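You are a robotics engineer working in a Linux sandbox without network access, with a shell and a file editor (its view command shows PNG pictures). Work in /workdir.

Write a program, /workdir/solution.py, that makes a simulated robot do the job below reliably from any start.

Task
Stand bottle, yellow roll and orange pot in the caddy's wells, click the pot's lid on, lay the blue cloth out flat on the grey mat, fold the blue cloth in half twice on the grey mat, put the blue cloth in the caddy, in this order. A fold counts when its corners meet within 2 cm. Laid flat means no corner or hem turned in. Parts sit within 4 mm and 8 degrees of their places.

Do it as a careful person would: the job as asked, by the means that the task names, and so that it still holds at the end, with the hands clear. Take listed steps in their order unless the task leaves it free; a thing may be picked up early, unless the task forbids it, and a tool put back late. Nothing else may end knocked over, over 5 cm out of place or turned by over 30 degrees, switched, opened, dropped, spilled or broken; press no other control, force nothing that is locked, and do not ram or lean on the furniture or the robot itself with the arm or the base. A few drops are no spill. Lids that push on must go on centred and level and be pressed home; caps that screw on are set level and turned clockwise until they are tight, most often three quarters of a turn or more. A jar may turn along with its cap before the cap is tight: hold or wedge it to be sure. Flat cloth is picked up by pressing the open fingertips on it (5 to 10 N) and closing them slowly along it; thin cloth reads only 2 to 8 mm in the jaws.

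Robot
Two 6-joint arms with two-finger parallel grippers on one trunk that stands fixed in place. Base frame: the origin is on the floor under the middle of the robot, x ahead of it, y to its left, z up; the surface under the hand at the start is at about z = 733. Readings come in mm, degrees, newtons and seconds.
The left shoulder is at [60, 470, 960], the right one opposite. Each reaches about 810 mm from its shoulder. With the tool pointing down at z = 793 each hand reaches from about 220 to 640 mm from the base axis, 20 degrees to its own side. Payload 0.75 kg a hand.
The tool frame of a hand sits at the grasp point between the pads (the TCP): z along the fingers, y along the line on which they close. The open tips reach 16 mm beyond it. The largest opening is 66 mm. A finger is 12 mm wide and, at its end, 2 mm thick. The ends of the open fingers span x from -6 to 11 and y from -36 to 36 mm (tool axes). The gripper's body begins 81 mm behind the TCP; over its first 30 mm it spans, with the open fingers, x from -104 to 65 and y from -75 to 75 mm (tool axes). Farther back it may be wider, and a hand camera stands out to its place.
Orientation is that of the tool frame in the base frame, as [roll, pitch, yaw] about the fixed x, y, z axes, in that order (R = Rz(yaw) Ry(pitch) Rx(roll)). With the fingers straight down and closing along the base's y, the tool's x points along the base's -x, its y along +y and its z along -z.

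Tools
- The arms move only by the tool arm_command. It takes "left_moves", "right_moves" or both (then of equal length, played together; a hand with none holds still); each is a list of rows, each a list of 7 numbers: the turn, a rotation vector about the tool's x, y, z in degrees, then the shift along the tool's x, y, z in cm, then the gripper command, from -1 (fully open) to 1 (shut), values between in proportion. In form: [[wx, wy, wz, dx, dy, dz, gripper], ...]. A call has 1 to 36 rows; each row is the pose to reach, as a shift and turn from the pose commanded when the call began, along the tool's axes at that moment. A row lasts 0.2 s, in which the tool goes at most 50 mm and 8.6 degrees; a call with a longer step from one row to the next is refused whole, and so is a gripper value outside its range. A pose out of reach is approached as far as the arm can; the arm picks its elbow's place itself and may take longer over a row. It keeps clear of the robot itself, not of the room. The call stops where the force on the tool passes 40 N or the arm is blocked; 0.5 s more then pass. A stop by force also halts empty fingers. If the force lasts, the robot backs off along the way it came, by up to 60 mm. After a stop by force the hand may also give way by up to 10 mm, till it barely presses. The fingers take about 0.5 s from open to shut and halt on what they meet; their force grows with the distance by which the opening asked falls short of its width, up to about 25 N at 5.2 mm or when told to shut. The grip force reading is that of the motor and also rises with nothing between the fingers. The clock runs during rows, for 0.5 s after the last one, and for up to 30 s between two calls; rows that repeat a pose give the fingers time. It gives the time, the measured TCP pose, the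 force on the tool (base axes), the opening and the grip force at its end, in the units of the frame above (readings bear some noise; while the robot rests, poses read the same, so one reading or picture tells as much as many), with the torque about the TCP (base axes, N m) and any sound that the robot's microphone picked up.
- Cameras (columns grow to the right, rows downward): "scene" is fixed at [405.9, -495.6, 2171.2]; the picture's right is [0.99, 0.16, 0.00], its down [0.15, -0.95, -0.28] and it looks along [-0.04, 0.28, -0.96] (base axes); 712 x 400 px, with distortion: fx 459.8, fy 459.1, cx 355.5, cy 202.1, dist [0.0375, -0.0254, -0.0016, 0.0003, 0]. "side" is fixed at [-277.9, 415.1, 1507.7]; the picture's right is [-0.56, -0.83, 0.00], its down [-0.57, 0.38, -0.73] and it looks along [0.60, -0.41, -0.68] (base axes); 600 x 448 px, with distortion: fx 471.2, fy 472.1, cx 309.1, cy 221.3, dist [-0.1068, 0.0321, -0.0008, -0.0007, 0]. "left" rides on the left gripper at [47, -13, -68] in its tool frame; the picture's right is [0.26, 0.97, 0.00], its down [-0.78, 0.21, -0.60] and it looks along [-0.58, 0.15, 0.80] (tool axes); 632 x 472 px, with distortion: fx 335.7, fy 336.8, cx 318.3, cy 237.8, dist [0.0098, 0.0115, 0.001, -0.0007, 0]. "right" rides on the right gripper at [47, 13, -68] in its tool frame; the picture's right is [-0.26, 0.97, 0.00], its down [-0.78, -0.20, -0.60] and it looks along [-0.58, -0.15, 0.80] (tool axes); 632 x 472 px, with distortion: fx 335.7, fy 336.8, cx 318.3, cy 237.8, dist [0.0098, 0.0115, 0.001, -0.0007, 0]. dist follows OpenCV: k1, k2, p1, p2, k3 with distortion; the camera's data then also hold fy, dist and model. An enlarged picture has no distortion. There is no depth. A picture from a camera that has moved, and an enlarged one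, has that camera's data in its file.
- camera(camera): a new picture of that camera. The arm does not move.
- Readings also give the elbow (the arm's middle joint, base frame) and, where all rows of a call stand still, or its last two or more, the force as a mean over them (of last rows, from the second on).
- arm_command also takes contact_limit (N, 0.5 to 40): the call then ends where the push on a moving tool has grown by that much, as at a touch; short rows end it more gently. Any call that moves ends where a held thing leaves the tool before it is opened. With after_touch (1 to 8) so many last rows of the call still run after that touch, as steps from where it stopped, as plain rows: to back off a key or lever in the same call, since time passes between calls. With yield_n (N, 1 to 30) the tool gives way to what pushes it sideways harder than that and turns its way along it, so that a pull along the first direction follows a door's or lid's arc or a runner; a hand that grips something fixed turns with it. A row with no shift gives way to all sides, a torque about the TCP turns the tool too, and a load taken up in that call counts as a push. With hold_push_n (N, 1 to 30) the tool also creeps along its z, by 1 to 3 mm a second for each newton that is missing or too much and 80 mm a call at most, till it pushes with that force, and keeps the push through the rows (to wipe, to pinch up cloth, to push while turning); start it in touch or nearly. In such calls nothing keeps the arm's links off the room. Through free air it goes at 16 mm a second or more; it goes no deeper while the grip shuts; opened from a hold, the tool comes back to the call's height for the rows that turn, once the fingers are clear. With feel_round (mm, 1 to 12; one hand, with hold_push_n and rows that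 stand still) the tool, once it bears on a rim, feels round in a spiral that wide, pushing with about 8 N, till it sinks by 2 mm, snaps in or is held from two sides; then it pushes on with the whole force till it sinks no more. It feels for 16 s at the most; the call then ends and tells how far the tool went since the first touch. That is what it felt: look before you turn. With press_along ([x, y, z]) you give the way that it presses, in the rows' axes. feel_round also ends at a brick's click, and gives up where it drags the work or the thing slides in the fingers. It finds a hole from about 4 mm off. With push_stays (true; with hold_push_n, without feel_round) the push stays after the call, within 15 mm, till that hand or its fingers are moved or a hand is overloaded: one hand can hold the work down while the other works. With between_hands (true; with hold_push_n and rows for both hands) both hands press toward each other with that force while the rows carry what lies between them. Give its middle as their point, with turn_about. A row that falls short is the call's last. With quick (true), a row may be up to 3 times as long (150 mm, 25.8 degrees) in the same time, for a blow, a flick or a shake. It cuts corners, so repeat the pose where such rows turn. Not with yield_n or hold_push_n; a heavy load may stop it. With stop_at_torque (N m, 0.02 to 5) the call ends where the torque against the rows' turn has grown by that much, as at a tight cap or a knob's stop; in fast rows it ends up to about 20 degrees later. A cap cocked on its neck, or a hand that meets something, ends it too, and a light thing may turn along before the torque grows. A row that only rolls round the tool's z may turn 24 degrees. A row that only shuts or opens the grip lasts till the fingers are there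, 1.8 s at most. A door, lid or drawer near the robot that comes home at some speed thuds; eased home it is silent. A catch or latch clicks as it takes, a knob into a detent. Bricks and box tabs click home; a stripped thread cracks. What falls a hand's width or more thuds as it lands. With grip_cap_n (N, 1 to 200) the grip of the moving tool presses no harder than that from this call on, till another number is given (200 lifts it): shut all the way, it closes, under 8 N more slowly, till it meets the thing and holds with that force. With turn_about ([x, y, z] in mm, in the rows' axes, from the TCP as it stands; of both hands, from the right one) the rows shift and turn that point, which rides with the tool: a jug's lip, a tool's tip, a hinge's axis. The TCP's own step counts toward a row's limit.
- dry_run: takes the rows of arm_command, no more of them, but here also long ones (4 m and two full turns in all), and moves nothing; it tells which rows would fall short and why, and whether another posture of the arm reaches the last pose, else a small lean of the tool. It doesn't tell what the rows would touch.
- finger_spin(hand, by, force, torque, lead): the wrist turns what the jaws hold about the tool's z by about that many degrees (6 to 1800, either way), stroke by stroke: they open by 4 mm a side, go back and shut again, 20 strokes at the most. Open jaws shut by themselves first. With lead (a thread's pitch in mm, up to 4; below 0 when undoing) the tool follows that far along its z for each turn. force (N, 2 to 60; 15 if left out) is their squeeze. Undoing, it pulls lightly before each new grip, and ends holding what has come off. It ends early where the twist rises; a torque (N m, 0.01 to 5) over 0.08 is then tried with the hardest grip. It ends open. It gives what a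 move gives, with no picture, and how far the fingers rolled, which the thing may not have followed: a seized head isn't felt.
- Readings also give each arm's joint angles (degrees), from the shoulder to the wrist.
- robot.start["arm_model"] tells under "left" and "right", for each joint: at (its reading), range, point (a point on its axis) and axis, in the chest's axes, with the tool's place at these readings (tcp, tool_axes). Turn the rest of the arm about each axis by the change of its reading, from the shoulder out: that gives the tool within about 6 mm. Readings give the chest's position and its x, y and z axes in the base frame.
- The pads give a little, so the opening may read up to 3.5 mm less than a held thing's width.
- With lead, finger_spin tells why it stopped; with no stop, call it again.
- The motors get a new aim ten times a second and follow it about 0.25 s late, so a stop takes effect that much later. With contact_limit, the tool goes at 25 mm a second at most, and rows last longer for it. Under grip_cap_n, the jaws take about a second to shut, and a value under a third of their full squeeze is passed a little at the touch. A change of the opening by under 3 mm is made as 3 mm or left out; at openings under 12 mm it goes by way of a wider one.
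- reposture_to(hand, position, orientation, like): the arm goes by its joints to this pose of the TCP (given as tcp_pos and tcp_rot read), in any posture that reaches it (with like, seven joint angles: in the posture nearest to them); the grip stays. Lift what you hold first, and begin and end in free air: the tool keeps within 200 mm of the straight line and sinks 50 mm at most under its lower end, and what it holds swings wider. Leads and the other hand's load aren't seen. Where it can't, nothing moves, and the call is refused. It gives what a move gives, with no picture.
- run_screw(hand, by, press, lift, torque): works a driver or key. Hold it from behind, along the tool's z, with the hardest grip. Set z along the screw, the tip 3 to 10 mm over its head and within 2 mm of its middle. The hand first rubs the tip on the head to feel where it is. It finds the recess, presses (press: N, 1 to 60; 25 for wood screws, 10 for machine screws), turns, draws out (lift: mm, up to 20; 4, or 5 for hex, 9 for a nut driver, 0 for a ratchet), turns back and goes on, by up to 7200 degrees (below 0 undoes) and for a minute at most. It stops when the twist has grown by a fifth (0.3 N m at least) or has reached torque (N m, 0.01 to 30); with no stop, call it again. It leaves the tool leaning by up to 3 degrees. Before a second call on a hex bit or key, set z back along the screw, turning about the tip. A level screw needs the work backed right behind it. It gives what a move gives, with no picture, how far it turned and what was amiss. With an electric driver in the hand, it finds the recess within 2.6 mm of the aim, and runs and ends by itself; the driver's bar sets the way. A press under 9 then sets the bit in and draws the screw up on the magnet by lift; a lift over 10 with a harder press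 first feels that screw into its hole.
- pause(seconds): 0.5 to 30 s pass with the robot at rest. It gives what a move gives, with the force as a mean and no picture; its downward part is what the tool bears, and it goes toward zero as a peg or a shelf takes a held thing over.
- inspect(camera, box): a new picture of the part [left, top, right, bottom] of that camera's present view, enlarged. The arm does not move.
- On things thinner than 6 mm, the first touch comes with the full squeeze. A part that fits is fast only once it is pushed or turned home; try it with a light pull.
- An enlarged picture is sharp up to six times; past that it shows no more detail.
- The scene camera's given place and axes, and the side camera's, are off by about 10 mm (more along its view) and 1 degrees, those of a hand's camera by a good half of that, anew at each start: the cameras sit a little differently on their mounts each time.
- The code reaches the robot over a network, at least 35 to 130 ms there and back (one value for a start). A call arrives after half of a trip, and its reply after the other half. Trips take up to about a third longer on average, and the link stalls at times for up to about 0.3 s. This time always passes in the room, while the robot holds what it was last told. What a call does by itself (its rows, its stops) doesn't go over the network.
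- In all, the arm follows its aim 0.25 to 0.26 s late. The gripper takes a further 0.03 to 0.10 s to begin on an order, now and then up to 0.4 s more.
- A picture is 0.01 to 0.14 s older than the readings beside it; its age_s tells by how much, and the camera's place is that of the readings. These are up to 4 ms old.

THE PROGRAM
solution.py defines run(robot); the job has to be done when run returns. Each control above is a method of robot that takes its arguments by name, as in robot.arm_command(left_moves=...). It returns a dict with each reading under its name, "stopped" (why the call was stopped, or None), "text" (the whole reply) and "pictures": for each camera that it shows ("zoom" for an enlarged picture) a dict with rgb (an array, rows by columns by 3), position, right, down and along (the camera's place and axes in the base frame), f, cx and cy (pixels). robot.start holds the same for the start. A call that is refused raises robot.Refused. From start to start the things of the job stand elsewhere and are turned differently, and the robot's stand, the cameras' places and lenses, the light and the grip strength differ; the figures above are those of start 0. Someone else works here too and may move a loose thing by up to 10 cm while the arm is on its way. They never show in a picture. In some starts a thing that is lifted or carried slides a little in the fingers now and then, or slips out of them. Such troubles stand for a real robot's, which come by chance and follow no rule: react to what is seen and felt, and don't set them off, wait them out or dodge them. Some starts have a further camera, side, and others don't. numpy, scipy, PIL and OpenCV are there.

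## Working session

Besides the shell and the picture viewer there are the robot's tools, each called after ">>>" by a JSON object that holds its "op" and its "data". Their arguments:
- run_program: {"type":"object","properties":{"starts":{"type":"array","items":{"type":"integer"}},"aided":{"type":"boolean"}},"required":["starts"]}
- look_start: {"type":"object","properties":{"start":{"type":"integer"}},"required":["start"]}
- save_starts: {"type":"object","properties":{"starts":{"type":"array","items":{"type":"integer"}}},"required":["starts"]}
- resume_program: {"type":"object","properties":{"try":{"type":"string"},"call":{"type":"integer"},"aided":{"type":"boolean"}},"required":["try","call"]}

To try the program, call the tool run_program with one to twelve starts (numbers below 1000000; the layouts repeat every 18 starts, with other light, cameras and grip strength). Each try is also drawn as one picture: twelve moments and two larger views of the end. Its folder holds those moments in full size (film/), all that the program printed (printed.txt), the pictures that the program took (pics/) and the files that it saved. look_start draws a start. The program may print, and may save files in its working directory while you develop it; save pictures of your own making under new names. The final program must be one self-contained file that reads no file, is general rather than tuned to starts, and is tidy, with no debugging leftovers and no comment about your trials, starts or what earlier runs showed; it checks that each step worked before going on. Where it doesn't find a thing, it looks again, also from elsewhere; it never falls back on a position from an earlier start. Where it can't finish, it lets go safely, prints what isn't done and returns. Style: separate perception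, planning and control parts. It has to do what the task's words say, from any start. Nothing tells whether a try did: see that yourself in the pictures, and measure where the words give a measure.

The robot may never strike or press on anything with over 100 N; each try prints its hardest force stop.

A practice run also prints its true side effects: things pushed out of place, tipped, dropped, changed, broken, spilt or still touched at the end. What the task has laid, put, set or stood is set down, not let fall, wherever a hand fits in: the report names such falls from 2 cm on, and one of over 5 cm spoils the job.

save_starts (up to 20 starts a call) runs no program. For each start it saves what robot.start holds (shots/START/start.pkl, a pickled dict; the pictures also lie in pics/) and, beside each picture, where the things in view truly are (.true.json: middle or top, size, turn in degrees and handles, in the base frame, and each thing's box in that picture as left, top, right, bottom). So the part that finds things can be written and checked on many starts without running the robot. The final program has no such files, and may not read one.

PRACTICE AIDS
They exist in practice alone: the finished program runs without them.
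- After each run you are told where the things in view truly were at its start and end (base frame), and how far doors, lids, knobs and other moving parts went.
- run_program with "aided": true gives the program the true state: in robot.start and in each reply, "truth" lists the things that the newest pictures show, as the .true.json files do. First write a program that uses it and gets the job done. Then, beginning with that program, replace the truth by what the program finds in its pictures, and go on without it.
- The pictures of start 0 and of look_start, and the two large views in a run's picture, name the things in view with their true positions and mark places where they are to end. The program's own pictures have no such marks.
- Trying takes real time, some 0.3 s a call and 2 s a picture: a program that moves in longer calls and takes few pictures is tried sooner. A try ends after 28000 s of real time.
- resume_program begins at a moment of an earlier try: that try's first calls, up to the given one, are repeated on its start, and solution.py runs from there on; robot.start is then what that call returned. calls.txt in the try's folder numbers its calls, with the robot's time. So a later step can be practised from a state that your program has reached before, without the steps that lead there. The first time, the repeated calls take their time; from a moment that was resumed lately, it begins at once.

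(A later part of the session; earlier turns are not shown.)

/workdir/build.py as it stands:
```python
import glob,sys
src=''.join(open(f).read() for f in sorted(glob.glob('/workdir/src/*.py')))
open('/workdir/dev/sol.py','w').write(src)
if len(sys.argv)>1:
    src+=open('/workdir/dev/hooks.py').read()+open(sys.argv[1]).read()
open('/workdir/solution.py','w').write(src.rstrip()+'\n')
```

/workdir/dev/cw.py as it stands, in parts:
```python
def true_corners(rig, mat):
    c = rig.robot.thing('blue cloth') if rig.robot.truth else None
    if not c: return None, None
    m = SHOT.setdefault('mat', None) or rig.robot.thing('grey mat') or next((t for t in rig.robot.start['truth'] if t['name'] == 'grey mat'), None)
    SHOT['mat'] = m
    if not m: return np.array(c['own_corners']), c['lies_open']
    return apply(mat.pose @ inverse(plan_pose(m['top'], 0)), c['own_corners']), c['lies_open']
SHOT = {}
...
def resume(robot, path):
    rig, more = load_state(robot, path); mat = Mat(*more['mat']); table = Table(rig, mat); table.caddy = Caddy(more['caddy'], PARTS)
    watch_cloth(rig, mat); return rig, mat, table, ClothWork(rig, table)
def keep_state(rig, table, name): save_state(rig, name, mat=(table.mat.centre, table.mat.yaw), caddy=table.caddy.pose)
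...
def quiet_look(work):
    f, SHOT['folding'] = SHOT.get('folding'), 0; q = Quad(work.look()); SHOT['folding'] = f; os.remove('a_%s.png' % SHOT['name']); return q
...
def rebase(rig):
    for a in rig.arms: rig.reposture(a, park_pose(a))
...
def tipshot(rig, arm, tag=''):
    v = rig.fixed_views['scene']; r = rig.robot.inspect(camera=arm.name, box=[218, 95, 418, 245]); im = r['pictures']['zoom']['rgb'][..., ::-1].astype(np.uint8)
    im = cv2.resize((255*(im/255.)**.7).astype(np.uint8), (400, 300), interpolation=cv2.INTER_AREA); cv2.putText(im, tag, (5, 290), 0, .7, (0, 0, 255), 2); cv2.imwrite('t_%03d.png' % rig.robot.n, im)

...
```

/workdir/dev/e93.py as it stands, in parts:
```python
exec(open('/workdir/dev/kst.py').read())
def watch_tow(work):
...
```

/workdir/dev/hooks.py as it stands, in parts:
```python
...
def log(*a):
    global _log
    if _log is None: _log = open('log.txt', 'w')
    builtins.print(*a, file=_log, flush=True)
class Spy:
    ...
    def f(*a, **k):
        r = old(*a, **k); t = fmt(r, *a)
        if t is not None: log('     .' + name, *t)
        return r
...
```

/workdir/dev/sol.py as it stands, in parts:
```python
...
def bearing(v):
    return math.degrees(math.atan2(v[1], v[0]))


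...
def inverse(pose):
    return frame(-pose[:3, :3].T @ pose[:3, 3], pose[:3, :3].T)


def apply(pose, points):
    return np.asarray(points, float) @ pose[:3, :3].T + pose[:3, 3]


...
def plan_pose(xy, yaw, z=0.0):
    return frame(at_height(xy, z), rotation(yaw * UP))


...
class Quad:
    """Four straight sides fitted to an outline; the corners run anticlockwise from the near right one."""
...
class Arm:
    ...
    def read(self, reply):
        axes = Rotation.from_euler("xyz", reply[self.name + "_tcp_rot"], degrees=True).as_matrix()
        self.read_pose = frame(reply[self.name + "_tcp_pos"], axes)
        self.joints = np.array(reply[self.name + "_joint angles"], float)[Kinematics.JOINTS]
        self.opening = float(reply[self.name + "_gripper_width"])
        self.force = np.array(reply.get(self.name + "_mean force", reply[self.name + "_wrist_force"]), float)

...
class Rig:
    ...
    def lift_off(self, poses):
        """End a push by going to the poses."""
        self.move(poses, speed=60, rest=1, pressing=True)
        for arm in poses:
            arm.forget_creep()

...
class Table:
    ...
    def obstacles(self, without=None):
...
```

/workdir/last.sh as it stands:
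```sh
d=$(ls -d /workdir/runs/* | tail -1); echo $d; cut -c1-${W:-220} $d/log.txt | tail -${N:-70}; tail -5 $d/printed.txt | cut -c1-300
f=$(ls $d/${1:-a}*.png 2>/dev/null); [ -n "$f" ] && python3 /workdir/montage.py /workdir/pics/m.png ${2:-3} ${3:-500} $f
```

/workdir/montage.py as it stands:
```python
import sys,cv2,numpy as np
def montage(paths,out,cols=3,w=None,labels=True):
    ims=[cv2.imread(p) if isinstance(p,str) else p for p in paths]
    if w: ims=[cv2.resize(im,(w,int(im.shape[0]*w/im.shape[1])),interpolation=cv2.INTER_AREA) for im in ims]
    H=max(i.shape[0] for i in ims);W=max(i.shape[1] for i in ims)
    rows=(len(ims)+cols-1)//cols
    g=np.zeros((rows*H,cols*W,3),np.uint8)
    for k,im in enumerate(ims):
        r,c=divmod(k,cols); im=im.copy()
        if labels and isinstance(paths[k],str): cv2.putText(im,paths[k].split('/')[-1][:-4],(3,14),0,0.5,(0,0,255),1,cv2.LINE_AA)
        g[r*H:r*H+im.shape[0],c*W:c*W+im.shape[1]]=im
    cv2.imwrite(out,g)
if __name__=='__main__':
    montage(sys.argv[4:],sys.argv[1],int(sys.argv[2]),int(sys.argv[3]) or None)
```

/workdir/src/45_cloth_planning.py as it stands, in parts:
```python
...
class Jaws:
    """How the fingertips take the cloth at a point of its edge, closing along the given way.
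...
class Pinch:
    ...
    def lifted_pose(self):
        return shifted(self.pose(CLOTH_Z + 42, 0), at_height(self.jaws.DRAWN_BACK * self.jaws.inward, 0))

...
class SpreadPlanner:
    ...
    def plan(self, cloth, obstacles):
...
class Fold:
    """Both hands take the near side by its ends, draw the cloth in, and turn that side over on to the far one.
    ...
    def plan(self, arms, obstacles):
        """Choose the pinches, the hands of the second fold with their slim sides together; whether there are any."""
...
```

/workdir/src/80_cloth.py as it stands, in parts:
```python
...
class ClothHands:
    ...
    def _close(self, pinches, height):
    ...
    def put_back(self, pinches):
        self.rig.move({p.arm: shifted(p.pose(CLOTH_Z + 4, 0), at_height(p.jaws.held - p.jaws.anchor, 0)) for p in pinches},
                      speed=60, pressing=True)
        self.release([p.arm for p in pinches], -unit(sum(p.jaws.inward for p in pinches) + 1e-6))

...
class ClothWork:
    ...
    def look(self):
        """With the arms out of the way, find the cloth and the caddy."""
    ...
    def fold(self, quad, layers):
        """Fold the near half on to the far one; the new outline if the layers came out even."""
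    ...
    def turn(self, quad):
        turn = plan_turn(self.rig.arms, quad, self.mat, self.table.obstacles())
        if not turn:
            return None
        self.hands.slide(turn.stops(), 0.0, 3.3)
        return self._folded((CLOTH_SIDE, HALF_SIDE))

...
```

```bash
cd /workdir && for r in 091 092 093 094 095 096 097 098; do echo == $r; grep -v "^LOOK\|aim\|_follow" runs/${r}_start40/log.txt | cut -c1-150 | head -22; done; cat dev/e73.py dev/e74.py | cut -c1-260
```

```text
== 091
     ._pinch l1 y-89 l0 -> 1.5 [ 1.  1. 17.] r1 y90 l4 -> 0.0 [ 0.  1. 23.]
     .carry LOST 1.5 0.0
(2.2, 2, 8, -8, 14) before z [738. 734.] hem 297 open [1.5, 0.0] corner-tips [[1.0, 20.0, -1.0], [0.0, -11.0, 8.0]]
     .carry LOST 1.5 0.0
     ._pinch l1 y-94 l0 -> 1.5 [-3.  1. 15.] r1 y85 l4 -> 1.5 [-4. -1. 20.]
(2.2, 2, 8, -8, 18) before z [741. 742.] hem 292 open [1.5, 1.5] corner-tips [[3.0, 17.0, 10.0], [-1.0, -15.0, 13.0]]
     ._pinch l1 y-94 l4 -> 1.5 [ 1. -2. 16.] r1 y85 l4 -> 1.5 [ 0.  1. 21.]
(2.2, 2, 8, -16, 18) before z [741. 742.] hem 293 open [1.5, 1.5] corner-tips [[4.0, 22.0, 8.0], [-0.0, -13.0, 13.0]]
   [text] 558 ['stopped in row 8 (right hand): the held thing left the tool; the commanded pose is now the measured one']
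     ._pinch l1 y-95 l0 -> 1.5 [-8.  2. 17.] r1 y84 l4 -> 0.4 [-6. -2. 21.]
     .carry LOST 1.5 0.4
(2.2, 1, 6, -8, 11) before z [746. 742.] hem 291 open [1.5, 0.4] corner-tips [[3.0, 19.0, 12.0], [-2.0, -10.0, 7.0]]
     .carry LOST 1.5 0.4
     ._pinch l1 y-95 l0 -> 1.9 [-4. -4. 16.] r1 y84 l4 -> 1.9 [-2. -2. 23.]
(2.2, 2, 8, -16, 24) before z [742. 750.] hem 288 open [1.9, 1.9] corner-tips [[7.0, 21.0, 12.0], [0.0, 2.0, 17.0]]
     ._pinch l1 y-95 l4 -> 1.5 [-2.  0. 12.] r1 y84 l4 -> 1.9 [-2.  0. 19.]
(1.45, 13, 14, 13, 14) before z [740. 741.] hem 286 open [1.5, 1.9] corner-tips [[2.0, 13.0, 13.0], [-1.0, -9.0, 20.0]]
[[ 535.1 -266.3  734. ]
 [ 579.3   23.9  740. ]
 [ 293.    68.1  740. ]
 [ 245.8 -219.2  735. ]]
== 092
     ._pinch l1 y-89 l0 -> 1.5 [-0.  1. 17.] r1 y90 l4 -> 1.1 [-2. -1. 22.]
(2.2, 0, 6, -12, 14) before z [738. 734.] hem 297 open [1.5, 1.1] corner-tips [[1.0, 20.0, 2.0], [-0.0, -8.0, 9.0]]
     ._pinch l1 y-91 l0 -> 1.9 [ 0. -0. 14.] r1 y88 l4 -> 1.5 [-3. -0. 23.]
(3.0, 3, 9, -12, 16) before z [738. 750.] hem 290 open [1.9, 1.5] corner-tips [[-2.0, 20.0, -5.0], [-1.0, -11.0, 12.0]]
     ._pinch l1 y-92 l4 -> 1.5 [-1. -1. 13.] r1 y87 l4 -> 1.5 [-1.  1. 20.]
(1.45, 2, 8, 0, 14) before z [747. 737.] hem 287 open [1.5, 1.5] corner-tips [[3.0, 17.0, 14.0], [-2.0, -19.0, 12.0]]
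     ._pinch l1 y-92 l4 -> 1.5 [-1.  1. 16.] r1 y87 l4 -> 1.5 [-2. -2. 20.]
(2.2, 4, 10, -12, 20) before z [745. 741.] hem 293 open [1.5, 1.5] corner-tips [[2.0, 19.0, 6.0], [-2.0, -16.0, 14.0]]
     ._pinch l1 y-93 l0 -> 1.5 [-1. -5. 16.] r1 y86 l4 -> 0.8 [-3.  1. 23.]
     .carry LOST 1.5 0.8
(2.2, 0, 8, -20, 14) before z [734. 734.] hem 292 open [1.5, 0.8] corner-tips [[2.0, 16.0, 2.0], [-0.0, -10.0, 9.0]]
     .carry LOST 1.5 0.8
     ._pinch l1 y-94 l0 -> 1.5 [-1.  1. 12.] r1 y85 l4 -> 1.9 [-2. -4. 19.]
(1.45, 13, 14, 13, 14) before z [738. 755.] hem 284 open [1.5, 1.9] corner-tips [[2.0, 16.0, 13.0], [-0.0, -2.0, 21.0]]
[[ 520.1 -263.4  734. ]
 [ 563.3   28.8  735. ]
 [ 274.    66.   736. ]
 [ 237.9 -223.2  735. ]]
== 093
     ._pinch l1 y-89 l0 -> 1.5 [-5.  1. 14.] r1 y90 l0 -> 0.8 [-2. -1. 20.]
     .carry LOST 1.1 0.8
(2.2, -5, 15, 17, 10) open [1.1, 0.8] corner-tips [[-2.0, 11.0, -4.0], [-1.0, -10.0, 1.0]]
     .carry LOST 1.1 0.8
      after z [747. 750.] hem 290
     ._pinch l1 y-89 l0 -> 1.9 [ 1. -1. 13.] r1 y90 l0 -> 1.1 [-2. -3. 19.]
(2.2, -5, 25, 17, 10) open [1.9, 1.5] corner-tips [[1.0, 13.0, 14.0], [-0.0, -7.0, 13.0]]
      after z [744. 734.] hem 292
     ._pinch l1 y-91 l0 -> 1.9 [-3. -4. 12.] r1 y88 l0 -> 1.5 [-2. -0. 18.]
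(2.2, -5, 15, 22, 10) open [1.5, 1.5] corner-tips [[2.0, 12.0, 13.0], [-1.0, -7.0, 12.0]]
      after z [743. 734.] hem 289
     ._pinch l1 y-91 l0 -> 1.1 [-4. -2. 14.] r1 y88 l0 -> 1.9 [-2. -3. 20.]
(2.2, 0, 15, 17, 6) open [1.1, 1.9] corner-tips [[1.0, 5.0, 14.0], [0.0, -5.0, 13.0]]
      after z [742. 736.] hem 294
   [text] 584 ['stopped in row 10 (right hand): the held thing left the tool; the commanded pose is now the measured one']
     ._pinch l1 y-93 l0 -> 1.5 [-1. -1. 14.] r1 y86 l4 -> 1.5 [ 4. -0. 19.]
(2.2, -5, 25, 22, 17) open [1.5, 1.5] corner-tips [[2.0, 17.0, 3.0], [-1.0, -8.0, -2.0]]
      after z [747. 734.] hem 279
     ._pinch l1 y-92 l4 -> 1.5 [-3.  0. 14.] r1 y87 l4 -> 1.5 [-3. -0. 19.]
(2.2, -5, 15, 17, 17) open [1.5, 1.5] corner-tips [[2.0, 15.0, 11.0], [-0.0, -8.0, -0.0]]
      after z [736. 734.] hem 281
[[ 549.  -247.3  734. ]
== 094
     ._pinch l1 y-89 l0 -> 1.9 [-1.  2. 12.] r1 y90 l0 -> 0.0 [ 1. -2. 17.]
     .carry LOST 1.9 0.0
(2.2, -5, 25, 22, 10) open [1.9, 0.0] corner-tips [[2.0, 6.0, 13.0], [-44.0, 6.0, -41.0]]
     .carry LOST 1.9 0.0
      after z [744. 734.] hem 290
   [text] 522 ['stopped in row 4 (right hand): the held thing left the tool; the commanded pose is now the measured one']
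     ._pinch l1 y-93 l0 -> 1.5 [-4. -2. 12.] r1 y86 l0 -> 0.0 [-1. -1. 18.]
     .carry LOST 1.5 0.0
(2.2, 0, 20, 15, 10) open [1.5, 0.0] corner-tips [[2.0, 12.0, 13.0], [-33.0, 6.0, -37.0]]
     .carry LOST 1.5 0.0
      after z [746. 734.] hem 287
   [text] 540 ['stopped in row 10 (left hand): the held thing left the tool; the commanded pose is now the measured one']
     ._pinch l1 y-94 l16 -> 1.9 [ 1. -2. 15.] r1 y85 l0 -> 1.9 [-1.  0. 13.]
(2.2, -5, 15, 17, 25) open [1.9, 1.9] corner-tips [[12.0, 29.0, 8.0], [-1.0, -11.0, 13.0]]
      after z [749. 738.] hem 286
     ._pinch l1 y-96 l0 -> 2.7 [-4.  0. 13.] r1 y83 l4 -> 1.5 [-1.  3. 18.]
(2.2, -5, 20, 26, 12) open [2.3, 1.5] corner-tips [[1.0, -5.0, 21.0], [-0.0, -7.0, 13.0]]
      after z [754. 738.] hem 269
     ._pinch l1 y-93 l0 -> 1.1 [-2. -1. 12.] r1 y86 l0 -> 1.1 [-1. -2. 18.]
     .carry LOST 0.8 1.1
(2.2, -5, 15, 17, 6) open [0.8, 1.1] corner-tips [[6.0, -30.0, 19.0], [0.0, -3.0, 11.0]]
     .carry LOST 0.8 1.1
== 095
     ._pinch l1 y-89 l0 -> 1.9 [-2.  1. 13.] r1 y90 l0 -> 1.5 [-4.  3. 21.]
    released [[301.0, 68.0, 741.0], [302.0, -222.0, 747.0]]
    waited [[301.0, 68.0, 741.0], [302.0, -222.0, 747.0]]
    pressed [[299.0, 68.0, 736.0], [298.0, -224.0, 736.0]]
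    patted [[300.0, 68.0, 740.0], [298.0, -224.0, 736.0]]
     ._pinch l1 y-89 l0 -> 1.5 [-1. -3. 14.] r1 y90 l4 -> 1.5 [-3.  1. 20.]
    released [[296.0, 65.0, 739.0], [299.0, -226.0, 738.0]]
    waited [[296.0, 65.0, 739.0], [299.0, -226.0, 738.0]]
    pressed [[295.0, 63.0, 733.0], [298.0, -226.0, 733.0]]
    patted [[294.0, 66.0, 738.0], [297.0, -227.0, 737.0]]
     ._pinch l1 y-89 l0 -> 1.5 [-4.  1. 14.] r1 y90 l4 -> 1.9 [-1.  2. 20.]
    released [[296.0, 63.0, 737.0], [295.0, -228.0, 739.0]]
    waited [[296.0, 63.0, 737.0], [295.0, -228.0, 739.0]]
    pressed [[298.0, 58.0, 733.0], [297.0, -225.0, 734.0]]
    patted [[295.0, 62.0, 737.0], [295.0, -227.0, 734.0]]
== 096
saved heap0 at call 490 real 3
saved flat0 at call 493 real 6
     ._pinch l y-89 l4 -> 1.5 r y90 l0 -> 1.5
RESULT fold1 15 judged True
RESULT turned 14 judged True
     ._pinch l y84 l-20 -> 2.7 r y-95 l-8 -> 1.1
     .cloth_share 0.71
     ._pinch l y82 l-20 -> 2.3 r y-97 l-4 -> 1.5
     .cloth_share 0.65
559 The caddy is packed
END 559 153
== 097
edge [296.5 -53. ] way [ 1.  -0.1] yaw -95.78793213921526 lean -8
down 31.2 outer [[-13.6, -5.1, -0.9], [-13.7, 5.0, 0.5]] inner [[19.5, -5.2, 1.4], [19.5, 4.9, 2.9]] [[-2, -14, 1], [5, -3, 4]] [-1.3 -2.9  7.6]
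w 21.3 outer [[-5.9, -4.0, -0.8], [-6.1, 6.0, 0.8]] inner [[17.2, -4.1, 1.6], [17.1, 5.9, 3.2]] [[-4, -13, 1], [3, -1, 5]] [0.6 2.1 5.2]
w 17.1 outer [[-4.0, -4.2, -0.8], [-4.2, 5.9, 0.8]] inner [[15.0, -4.2, 1.7], [14.8, 5.9, 3.3]] [[-4, -13, 1], [1, 0, 4]] [1.3 1.9 6.4]
w 13.7 outer [[-1.2, -3.6, 0.4], [-1.3, 6.5, 2.1]] inner [[14.5, -3.5, 1.0], [14.3, 6.6, 2.7]] [[-1, -13, 2], [2, 1, 5]] [-3.5 -3.7 11.8]
   [text] 510 ['stopped in row 1 (right hand): the held thing left the tool; the commanded pose is now the measured one']
w 10.6 outer [[0.6, -3.5, 2.7], [0.6, 6.6, 4.3]] inner [[13.1, -3.3, 1.5], [13.1, 6.8, 3.2]] [[3, -13, 1], [4, 1, 8]] [-0.2  0.3  3.7]
   [text] 513 ['stopped in row 1 (right hand): the held thing left the tool; the commanded pose is now the measured one']
w 11.4 outer [[3.6, -7.4, 5.8], [3.6, 2.7, 7.4]] inner [[16.9, -7.2, 4.6], [17.0, 2.9, 6.1]] [[4, -16, 3], [6, -3, 11]] [-1.4 -0.3  0.4]
w 2.3 outer [[11.4, -5.1, 8.6], [11.2, 5.0, 10.2]] inner [[15.7, -5.1, 9.0], [15.5, 5.0, 10.6]] [[13, -14, 8], [14, -1, 15]] [0.8 3.1 5. ]
up 2.3 outer [[33.6, -5.5, 34.3], [33.4, 4.6, 35.7]] inner [[37.8, -5.5, 34.8], [37.7, 4.6, 36.1]] [[36, -17, 34], [37, -4, 40]] [-0.1 -0.2 -1.7]
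== 098
saved heap0 at call 490 real 1
saved flat0 at call 493 real 4
     ._close [(1.9, 18.0, 0.0), (3.0, 18.0, 0.0)]
     ._pinch l y-89 l4 -> 1.9 r y90 l0 -> 1.9
RESULT fold1 10 judged True
OPTION 0
RESULT turned 10 judged True
OPTION 3
     ._close [(3.0, 18.0, 0.0), (1.9, 21, 6)]
     ._pinch l y84 l-20 -> 2.3 r y-95 l-8 -> 1.9
     .cloth_share 0.96
OPTION 3
     ._close [(1.9, 18.0, 0.0), (2.7, 21, 6)]
     ._pinch l y84 l-20 -> 1.9 r y-95 l-8 -> 2.7
     .cloth_share 0.00
RESULT fold2 10 judged True
saved folded0 at call 578 real 218
     ._close [(6.1, 32.0, 0.0)]
     ._pinch r y37 l12 -> 6.1
RESULT stow 32 False overhang 2
saved heap1 at call 644 real 390
Traceback (most recent call last):
exec(open('/workdir/dev/cw.py').read())
def run(robot):
    rig,mat,table,work=resume(robot,'/workdir/runs/078_start40/flat0.pkl'); rebase(rig); ob=table.obstacles(); H=work.hands; a=rig.right
    q=quiet_look(work); f=Fold(q,2,1,mat); f.plan(rig.arms,ob); p=f.pinches[1]; j=p.jaws
    log('edge',j.edge,'way',j.way,'yaw',p.yaw,'lean',p.lean)
    def show(tag):
        tipshot(rig,a,'%s %.1f'%(tag,a.opening)); rig.robot.camera(camera='scene'); C=true_corners(rig,mat)[0]
        fs=[[apply(a.pose,[x,s*(a.opening/2+1),16])-at_height(j.edge,733) for x in (-4,6.2)] for s in (1,-1)]
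        fs=sorted([np.array([[x[:2]@j.way,x[:2]@left_of(j.way),x[2]] for x in F]) for F in fs],key=lambda x:x[0,0])
        log(tag,a.opening,'outer',fs[0].round(1).tolist(),'inner',fs[1].round(1).tolist(),(C[[0,3]]-at_height(j.edge,733)).round().astype(int).tolist(),a.force)
    rig.travel({a:p.pose(CLOTH_Z+40)},height=880,opening=j.opening); rig.play({a:[(a.aim,j.opening)]}); rig.touch_down({a:p.pose()},6.5); show('down')
    ws=np.linspace(a.opening,0,10)[1:]
    for part in (ws[:3],ws[3:4],ws[4:5],ws[5:6],ws[6:7],ws[7:]):
        rig.play({a:[(p.closing_pose(w),w) for w in part]},hold_push_n=6.5); show('w')
    rig.lift_off({a:p.lifted_pose()}); show('up')
exec(open('/workdir/dev/cw.py').read())
def run(robot):
    rig,mat,table,work=resume(robot,'/workdir/runs/098_start40/folded0.pkl'); rebase(rig); H=work.hands; a=rig.right; log(list(rig.fixed_views))
    q=quiet_look(work); s=plan_stowing(a,q,1,table.caddy,table.obstacles()); c=table.caddy.point(TRAY_CENTRE)
    F=inverse(plan_pose(c[:2],s.way,734)); log('way',s.way,'pinch',s.pinch.yaw,s.pinch.lean)
    def show(tag):
        p=a.tips; P=box_points((min(p[0],c[0])-130,max(p[0],c[0])+130),(min(p[1],c[1])-130,max(p[1],c[1])+130),(735,p[2]),1000)
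        for cam in rig.fixed_views: save_view(rig.close_up(P,cam),'s_%03d'%rig.robot.n)
        C=true_corners(rig,mat)[0]; y,l=yaw_and_lean(a.pose)
        log(tag,'tips',apply(F,p).round(),'yaw %.0f'%wrap(y-s.way),'lean',(F[:2,:2]@l).round(),apply(F,C).round().astype(int).tolist(),'gap %.0f'%max(norm(x-y) for x,y in itertools.combinations(C,2)))
    H.pinch([s.pinch]); H.carry(s.way_over(),speed=120); show('hang')
    W=s.way_in()
    for part in (W[:1],W[1:2],W[2:3],W[3:]):
        H.carry(part,speed=70,pressing=True); show('in')
    log('aim',apply(F,apply(a.aim,TIPS)))
```

```bash
cd /workdir && cat > dev/e94.py <<'EOF'
exec(open('/workdir/dev/kst.py').read())
def pinch_trials(work,V):
    rig,mat,H=work.rig,work.mat,work.hands; a=rig.left; ob=work.table.obstacles()
    def TC(): rig.robot.camera(camera='scene'); return true_corners(rig,mat)[0]
    C=TC(); up=sorted(np.argsort(C[:,0])[:2],key=lambda k:-C[k,2])
    for h,depth in V:
        q=quiet_look(work); f=Fold(q,2,mat); f.plan(rig.arms,ob); p=f.pinches[0]; j=Jaws(p.jaws.edge,p.jaws.way,depth); j.THICKNESS=h; p.jaws=j
        F=inverse(plan_pose(j.edge,bearing(j.way),734)); C0=TC()
        H._close([p],880); rig.lift_off({a:p.lifted_pose()}); C1=TC(); tips=a.tips; op=a.opening
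        tipshot(rig,a,'%.1f %d'%(h,depth)); H.put_back([p]); C2=TC()
        log(h,depth,'lean',p.lean,'open',op,'before',I(apply(F,C0[up])),'lifted-tips',I(apply(F,C1[up])-apply(F,tips)),'after',I(apply(F,C2[up])))
def run(robot):
    rig,mat,table,work=resume(robot,'/workdir/runs/078_start40/flat0.pkl'); rebase(rig); SHOT['folding']=1; Fold.INSIDE=6.5
    ClothWork._folded=lambda w,sides:Quad(w.look())
    q=Quad(work.look()); q=work.fold(q,1); q=work.turn(q); keep_state(rig,table,'strip')
    pinch_trials(work,[(4.0,21),(2.3,21),(5.5,21),(4.0,18),(1.2,21),(7,21)])
EOF
python3 build.py dev/e94.py
```

```text
(no output)
```

>>> {"op": "resume_program", "data": {"try": "078_start40", "call": 487, "aided": true}}

```text
start 40: the program ran to its end; ended at 817 s after 171 calls; force stops 0; side effects: none; picture: runs/123_start40/film.png
truly, at the start (base frame, mm): caddy middle [445.0, -421.0, 745.0], turned 124.0 degrees; small cleaner bottle middle [378.0, 152.0, 782.0], turned -74.0 degrees; bag roll middle [413.0, 332.0, 772.0], turned -99.0 degrees; shard pot middle [305.0, 357.0, 760.0], turned 19.0 degrees; shard pot lid middle [272.0, 181.0, 743.0], turned -93.0 degrees; blue cloth middle [563.0, 232.0, 749.0], its own corners [[578.0, 329.0, 731.0], [577.0, 238.0, 731.0], [502.0, 91.0, 734.0], [646.0, 225.0, 732.0]], 27% lying open; grey mat top [425.0, -71.0, 733.0], turned -90.0 degrees; caddy top [474.0, -402.0, 734.0], turned 124.0 degrees
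truly, at the end (base frame, mm): caddy middle [445.0, -421.0, 745.0], turned 124.0 degrees; small cleaner bottle middle [403.0, -535.0, 786.0], turned -1.0 degrees; bag roll middle [320.0, -411.0, 776.0], turned -117.0 degrees; shard pot middle [360.0, -471.0, 764.0], turned -17.0 degrees; shard pot lid middle [360.0, -471.0, 801.0], turned -71.0 degrees; blue cloth middle [443.0, -5.0, 736.0], its own corners [[586.0, 67.0, 734.0], [327.0, 76.0, 743.0], [326.0, 67.0, 746.0], [587.0, 56.0, 739.0]], 47% lying open; grey mat top [425.0, -71.0, 733.0], turned -90.0 degrees; caddy top [474.0, -401.0, 734.0], turned 124.0 degrees
```

```bash
cd /workdir && sh last.sh 't' 3 400
```

```text
/workdir/runs/123_start40
LOOK 493 0.98 spread 1.01 diam 417 len [296. 288. 295. 294.] skew 2 blunt [2.3 2.3 0.7 2. ] wav 3.6 c [ 15. -14.] gaps [290. 419. 294. 290. 409. 297.] [[594, -226, 734], [592, 63, 740], [301, 72, 738], [300, -224, 734]]
     .pinch l y-89 l0 -> 1.5 r y90 l4 -> 1.5
LOOK 504 0.7 spread 0.37 diam 312 len [111. 291. 103. 295.] skew 2 blunt [ 0.3  1.6 -0.1  0.4] wav 0.9 c [-38. -19.] gaps [294. 389. 252. 243. 371. 284.] [[450, -231, 734], [443, 62, 741], [246, 63, 883], [247, -220, 883
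LOOK 533 0.51 spread 0.51 diam 326 len [148. 292. 146. 297.] skew 2 blunt [1.  4.5 1.  1.9] wav 4.9 c [-57. -29.] gaps [290. 286.  15.   5. 292. 288.] [[458, -233, 734], [437, 55, 735], [439, 51, 736], [444, -236, 739]]
LOOK 548 0.51 spread 0.51 diam 328 len [298. 148. 292. 147.] skew 2 blunt [ 1.8 -0.2  3.5  1.1] wav 3.3 c [16. 64.] gaps [292. 287.  13.   5. 293. 288.] [[592, 71, 734], [301, 68, 735], [306, 69, 736], [594, 59, 738]]
saved strip at call 548 real 127
LOOK 552 0.51 spread 0.51 diam 328
4.0 21 lean -8 open 1.9 before [[4,17,2],[-1,16,1]] lifted-tips [[2,10,12],[1,6,7]] after [[10,13,15],[7,19,11]]
LOOK 569 0.5 spread 0.50 diam 328
2.3 21 lean -8 open 2.7 before [[1,8,15],[-3,13,11]] lifted-tips [[2,10,13],[0,7,12]] after [[10,13,16],[9,21,16]]
LOOK 590 0.5 spread 0.50 diam 326
5.5 21 lean -8 open 2.3 before [[2,14,16],[1,21,16]] lifted-tips [[1,13,11],[-1,21,11]] after [[4,16,11],[3,23,9]]
LOOK 608 0.5 spread 0.50 diam 324
4.0 18 lean -4 open 2.3 before [[0,15,11],[-2,22,9]] lifted-tips [[1,15,14],[-8,22,11]] after [[3,17,14],[2,27,10]]
LOOK 625 0.49 spread 0.49 diam 323
1.2 21 lean -4 open 2.3 before [[1,16,14],[0,26,10]] lifted-tips [[2,12,11],[0,21,7]] after [[1,14,13],[1,24,9]]
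LOOK 642 0.49 spread 0.49 diam 322
7 21 lean -4 open 2.7 before [[0,6,13],[-1,16,9]] lifted-tips [[2,8,12],[-1,15,12]] after [[4,7,12],[3,16,9]]
```

View /workdir/pics/m.png

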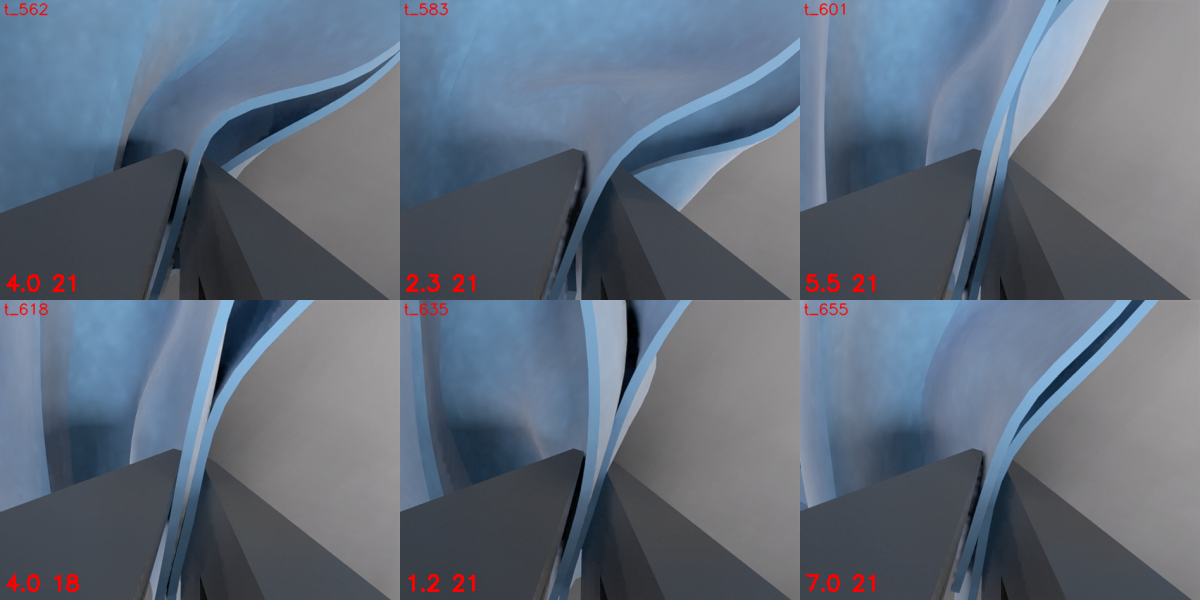

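```bash
cd /workdir && wc -l src/* && ls dev | head -300 | tr '\n' ' ' && ls -d */ | tr '\n' ' '
```

```text
    35 src/00_head.py
   213 src/10_geometry.py
   176 src/20_views.py
    49 src/22_colour.py
   170 src/25_calibration.py
   236 src/27_parts.py
   168 src/30_cloth_sight.py
   193 src/40_planning.py
   662 src/45_cloth_planning.py
   224 src/50_control.py
    65 src/60_setup.py
   325 src/70_parts.py
   284 src/80_cloth.py
    43 src/90_job.py
  2843 total
__pycache__ a1.py a10.py a11.py a12.py a13.py a14.py a2.py base.py calib.py calib2.py cl.py cl2.py cl3.py cl4.py crop.py cw.py drift.py drift2.py ds.pkl ds.py e1.py e10.py e11.py e12.py e2.py e20.py e21.py e22.py e23.py e24.py e25.py e26.py e3.py e30.py e31.py e32.py e33.py e34.count e34.py e35.count e35.py e36.count e36.py e37.count e37.py e38.count e38.py e39.count e39.py e4.py e40.count e40.py e41.py e42.py e43.py e44.count e44.py e45.count e45.py e46.count e46.py e47.py e48.count e48.py e49.count e49.py e5.py e50.py e51.py e52.py e53.py e54.py e55.py e6.py e60.py e61.py e62.py e63.py e64.py e65.count e65.py e66.py e67.py e68.count e68.py e69.count e69.py e7.py e70.count e70.py e71.py e72.py e73.py e74.py e75.count e75.py e76.count e76.py e77.py e78.py e79.py e8.py e80.py e81.count e81.py e82.count e82.py e83.count e83.py e84.count e84.py e85.py e86.py e87.py e88.py e89.py e9.py e90.py e91.py e92.py e93.py e94.py ed.py fingers.py fm.py full.py fw.py hang.py hooks.py hv.py kst.py lay18.py layouts.py lv.py meas.py ms.py multi.py multi_old.py oh.py rec.py sol.py stiff.py t1.py t10.py t11.py t2.py t3.py t30.py t31.py t32.py t33.py t4.py t40.py t41.py t42.py t43.py t5.py t50.py t51.py t6.py t60.py t61.py t62.py t63.py t64.py t65.py t7.py t8.py t9.py util.py v45.py v46.py zc.py dev/ pics/ runs/ shots/ src/ src_bak1/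 src_bak10/ src_bak2/ src_bak3/ src_bak4/ src_bak5/ src_bak6/ src_bak7/ src_bak8/ src_bak9/ start0/ 
```

```bash
cd /workdir && cat src/80_cloth.py
```

```text
# =============================================================================
# Control: holding the cloth
# =============================================================================

class ClothHands:
    """Pinching, carrying, stretching and letting go of the cloth."""

    PRESS = 6.5
    FOUR_LAYERS = 2.2

    def __init__(self, rig, table):
        self.rig, self.table = rig, table

    @staticmethod
    def holds(arm):
        return arm.aim_opening < 1 and arm.opening > 0.6

    def _close(self, pinches, height):
        rig = self.rig
        rig.travel({p.arm: p.pose(CLOTH_Z + 40) for p in pinches}, height=height, opening=pinches[0].jaws.opening)
        rig.play({p.arm: [(p.arm.aim, p.jaws.opening)] for p in pinches})
        rig.touch_down({p.arm: p.pose() for p in pinches}, self.PRESS)
        for _ in range(4):
            rows = max(4, round(pinches[0].arm.opening / 3.5))
            tracks = {p.arm: [(p.closing_pose(width), width) for width in np.linspace(p.arm.opening, 0, rows + 1)[1:]]
                      for p in pinches}
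            if rig.play(tracks, hold_push_n=self.PRESS):
                break

    def _lift_all_layers(self, pinch):
        """Lift the pinch, making it anew while it leaves a layer lying; whether it came to hold them all."""
        for again in range(4):
            if again:
                self.put_back([pinch])
                self._close([pinch], 0)
            self.rig.lift_off({pinch.arm: pinch.lifted_pose()})
            if self.holds(pinch.arm) and cloth_share(self.rig.hand_view(pinch.arm), pinch.jaws.swept()) < 0.3:
                return True
        return False

    def pinch(self, pinches, layered=None):
        """Take hold with each hand, the layered pinch leaving no layer behind; where that fails, all let go."""
        self._close(pinches, 880)
        whole = not layered or self._lift_all_layers(layered)
        if pinches != [layered]:
            self.rig.lift_off({p.arm: p.lifted_pose() for p in pinches if p is not layered})
        held = whole and all(self.holds(p.arm) for p in pinches)
        if not held:
            self.put_back(pinches)
        return held

    def put_back(self, pinches):
        self.rig.move({p.arm: shifted(p.pose(CLOTH_Z + 4, 0), at_height(p.jaws.held - p.jaws.anchor, 0)) for p in pinches},
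                      speed=60, pressing=True)
        self.release([p.arm for p in pinches], -unit(sum(p.jaws.inward for p in pinches) + 1e-6))

    def carry(self, stops, speed=150.0, **options):
        """Go through stops that give a pose for each arm; whether the hands still hold the cloth."""
        rig, arms = self.rig, list(stops[0])
        if not rig.move({arm: [stop[arm] for stop in stops] for arm in arms}, speed=speed, rest=1, **options):
            if rig.strained and arms[0] is rig.left:
                self._draw_off_mat(arms)
                raise Mishap("the cloth has caught on the mat")
            rig.move(stops[-1], speed=speed, rest=1, **options)
        return all(map(self.holds, arms))

    def _draw_off_mat(self, arms):
        """Free a cloth that can't be lifted by sliding it off the mat's left side."""
        rig, arm = self.rig, self.rig.left
        lows = {hand: holding_pose(hand, at_height(hand.tips, CLOTH_Z + 9), *yaw_and_lean(hand.aim), self.table.obstacles())
                for hand in arms}
        rig.move(lows, speed=60, pressing=True)
        if rig.right in arms:
            self.release([rig.right], heading(0), 0.0)
            park(rig, [rig.right])
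        rig.go(arm, tips_pose(at_height(self.table.mat.point(340 - self.table.mat.centre[0], 440), CLOTH_Z + 9), 0.0, np.zeros(2)),
               speed=60, pressing=True)
        self.release([arm], heading(90))

    def stretch(self, bar, middle, z, way, longest):
        """Draw the hands apart till the cloth holds them back, and leave the bar just that long."""
        rig, step, reached = self.rig, 7.0, None
        while bar.length < longest and all(map(self.holds, bar.arms)):
            bar.length += step
            rig.move(bar.poses(middle, z, way), speed=60, rest=1, pressing=True)
            before, reached = reached, norm(rig.left.tips - rig.right.tips)
            if before is not None and reached - before < 0.45 * step:
                bar.length = reached - 1.0
                break

    def release(self, arms, along, sweep=SWEEP):
        """Open so that the held hem falls on along the way, then lift the fingers off."""
        steps = ((0.1, 0, 8), (0.25, 0, 16), (0.5, 0, 30), (0.5, 0, 30), (0.8, 3, 30), (1, 14, 30), (1, 45, 40))
        self.rig.play({arm: [(within_reach(arm, shifted(arm.aim, at_height(out * sweep * along, up))), width)
                             for out, up, width in steps] for arm in arms}, pressing=True)

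    def lay(self, lay, obstacles):
        """Pinch the cloth, hang it up and lay it down; False if it couldn't be pinched."""
        if not self.pinch(lay.pinches):
            return False
        bar = Bar(lay.pinches, obstacles, None if len(lay.pinches) == 2 else lay.pinches[0].yaw + 150)
        self.carry(lay.lifting(bar), speed=200)
        self.stretch(bar, lay.start, lay.top, lay.way, lay.longest)
        self.carry(lay.stops(bar), pressing=True)
        self.release(bar.arms, lay.along)
        return True

    def comb(self, stroke, height=880):
        rig, arm, widest = self.rig, stroke.arm, stroke.jaws.opening
        rig.travel({arm: stroke.pose(CLOTH_Z + 40, 0)}, height=height, opening=0)
        rig.touch_down({arm: stroke.pose(CLOTH_Z, 0)}, 5.0)
        rig.play({arm: [(stroke.pose(CLOTH_Z + 5, width), width) for width in np.linspace(0, widest, 13)[1:]]}, hold_push_n=5.0)
        rig.lift_off({arm: stroke.pose(CLOTH_Z + 40)})

    def tow(self, pinch, stops):
        """Take the folded cloth by all its layers, draw it along the stops and let go; False if it couldn't be pinched."""
        rig, arm = self.rig, pinch.arm
        self._close([pinch], 880)
        rig.lift_off(stops[0])
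        if arm.opening < self.FOUR_LAYERS:
            self.put_back([pinch])
            return False
        self.carry(stops[1:-4], speed=100)
        self.carry(stops[-4:], speed=70)
        rig.settle(stops[-1], 3.0, tries=2)
        self.release([arm], heading(yaw_and_lean(arm.aim)[0] - 90), 2.0)
        return True

    def slide(self, stops, opening, press):
        """Slide the cloth along under the fingertips, making up at the end for how far they trail."""
        rig, arms = self.rig, list(stops[0])
        rig.travel(raised(stops[0], 40 * UP), height=880, opening=opening)
        rig.touch_down(raised(stops[0], 2 * UP), press)
        rig.play({arm: [(shifted(stop[arm], 7 * UP), opening) for stop in stops[1:] + stops[-1:]] for arm in arms},
                 hold_push_n=press)
        lacks = {arm: at_height(apply(stops[-1][arm], TIPS) - arm.tips, 0) for arm in arms}
        rig.play({arm: [(shifted(arm.aim, share * lacks[arm]), opening) for share in (0.5, 1, 1)] for arm in arms},
                 hold_push_n=press)
        rig.lift_off({arm: shifted(stops[-1][arm], 55 * UP) for arm in arms})


# =============================================================================
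# Control: spreading, folding and stowing the cloth
# =============================================================================

class ClothWork:
    def __init__(self, rig, table):
        self.rig, self.table, self.mat, self.hands = rig, table, table.mat, ClothHands(rig, table)

    def look(self):
        """With the arms out of the way, find the cloth and the caddy."""
        rig, mat, table = self.rig, self.mat, self.table
        park(rig)
        table.cloth_posts = []
        table.follow_caddy()
        low = np.array([205, table.caddy.point(TRAY_CENTRE)[1] - 160])
        high = mat.centre + (MAT_SIDE / 2 + WALL_BEYOND_MAT, 480)
        for camera in rig.fixed_views:
            cloth = find_cloth(table.zone_view((low, high), camera), low, high)
            if cloth:
                return self._sight(cloth.outline.min(0) - 30, cloth.outline.max(0) + 30, camera) or cloth
        raise Failure("the cloth was not found")

    def _sight(self, low, high, camera="scene"):
        view = self.rig.close_up(box_points((low[0], high[0]), (low[1], high[1]), (CLOTH_Z, CLOTH_Z), 1000), camera)
        return find_cloth(view, low, high)

    def spread(self, turns=30):
        planner = SpreadPlanner(self.rig.arms, self.mat)
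        nearly = 0
        for _ in range(turns):
            cloth = self.look()
            obstacles, stroke = self.table.obstacles(), None
            if cloth.spread > 0.93:
                quad = Quad(cloth)
                if is_flat(quad, min(nearly / 3, 1.0)) and is_on_mat(cloth, self.mat):
                    return quad
                stroke = planner.plan_combing(quad, obstacles)
                nearly += not stroke
            if stroke:
                self.hands.comb(stroke)
            else:
                lay = planner.plan(cloth, obstacles)
                planner.note(lay, self.hands.lay(lay, obstacles))
        raise Failure("the cloth could not be laid flat")

    def _follow(self, fold, bar):
        """Let the fold's target follow the corners that the hands' cameras see; how far they have gone."""
        offsets = np.array([find_corner(self.rig.hand_view(arm), fold.target[end], heading(fold.way), fold.outward(end))
                            for end, arm in enumerate(bar.arms)])
        fold.follow(offsets)
        return np.nan_to_num(offsets)

    def _fold(self, fold):
        """Make the fold, lifting it off and laying it anew while it drags the lower layer along."""
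        hands = self.hands
        bar = Bar(fold.pinches, self.table.obstacles())
        hands.carry(fold.drawing_stops(bar), speed=90)
        around = np.concatenate([fold.target + 50 * fold.across, fold.target - 75 * fold.across])
        cloth = self._sight(around.min(0) - 35, around.max(0) + 35)
        if cloth:
            fold.aim_again(cloth)
        for again in range(4):
            if again:
                hands.carry(fold.arch_stops(bar)[-2::-1], speed=100, pressing=True)
            hands.carry(fold.arch_stops(bar)[:-1], speed=100, pressing=True)
            aside = self._follow(fold, bar)[0, 1]
            hands.carry(fold.arch_stops(bar)[-1:], speed=60, pressing=True)
            dragged = self._follow(fold, bar)[:, 0]
            if dragged.mean() < 4 and abs(aside) < 6:
                break
            fold.lifts += 0.6 * max(dragged.mean(), 0)
        hands.release(bar.arms, heading(fold.way))
        park(self.rig)
        for stroke in fold.plan_combing(bar.arms, bar.obstacles):
            hands.comb(stroke)
            park(self.rig)

    def _folded(self, sides):
        quad = Quad(self.look())
        return quad if is_folded(quad, sides) else None

    def fold(self, quad, layers):
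        """Fold the near half on to the far one; the new outline if the layers came out even."""
        for _ in range(4):
            fold = Fold(quad, layers, self.mat)
            if not fold.plan(self.rig.arms, self.table.obstacles()):
                return None
            if self.hands.pinch(fold.pinches, fold.pinches[0] if layers == 2 else None):
                self._fold(fold)
                return self._folded((HALF_SIDE, CLOTH_SIDE / layers))
            quad = Quad(self.look())
            if not (is_flat(quad, 1.0) if layers == 1 else is_folded(quad, (CLOTH_SIDE, HALF_SIDE))):
                return None
        return None

    def turn(self, quad):
        turn = plan_turn(self.rig.arms, quad, self.mat, self.table.obstacles())
        if not turn:
            return None
        self.hands.slide(turn.stops(), 0.0, 3.3)
        return self._folded((CLOTH_SIDE, HALF_SIDE))

    def fold_twice(self, quad):
        """Fold the flat cloth in half, turn it and fold it again; the outline of the folded cloth if all came out even."""
        quad = self.fold(quad, 1)
        quad = quad and self.turn(quad)
        return quad and self.fold(quad, 2)

    def stow(self, quad):
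        """Tow the folded cloth into the tray, shoving it to a better start if need be; the outline that it is left with."""
        arm, way = self.rig.right, -135.0
        for tries in range(6):
            obstacles, caddy, middle = self.table.obstacles(), self.table.caddy, quad.corners.mean(0)
            corner = max(quad.corners, key=lambda corner: corner @ heading(way))
            way += wrap(bearing(corner - middle) - way)
            (cost, route), (least, better) = (plan_route(arm, caddy, obstacles, middle, way, free) for free in (False, True))
            tow = plan_tow(arm, quad.cloth, corner, route, obstacles)
            shove = plan_shove(arm, middle, way, better, obstacles)
            if shove and (not tow or cost > least + 8 + 12 * tries):
                self.hands.slide(shove, 58.0, 5.5)
                way += np.clip(better.figures[0, 2] - way, -40, 40) / 2
            elif not tow:
                raise Mishap("the folded cloth lies out of reach")
            elif self.hands.tow(*tow):
                break
            quad = Quad(self.look())
            if not is_packed(quad):
                return quad
        return Quad(self.look())

    def pack(self, rounds=6):
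        """Spread, fold and stow the cloth, beginning anew whenever a step comes out badly."""
        for _ in range(rounds):
            try:
                quad = self.fold_twice(self.spread())
                if quad and self.stow(quad):
                    return
                print("The cloth is not neatly folded; spreading it again")
            except Mishap as mishap:
                print(f"{mishap}; spreading it again")
        raise Failure("the cloth would not stay neatly folded")
```

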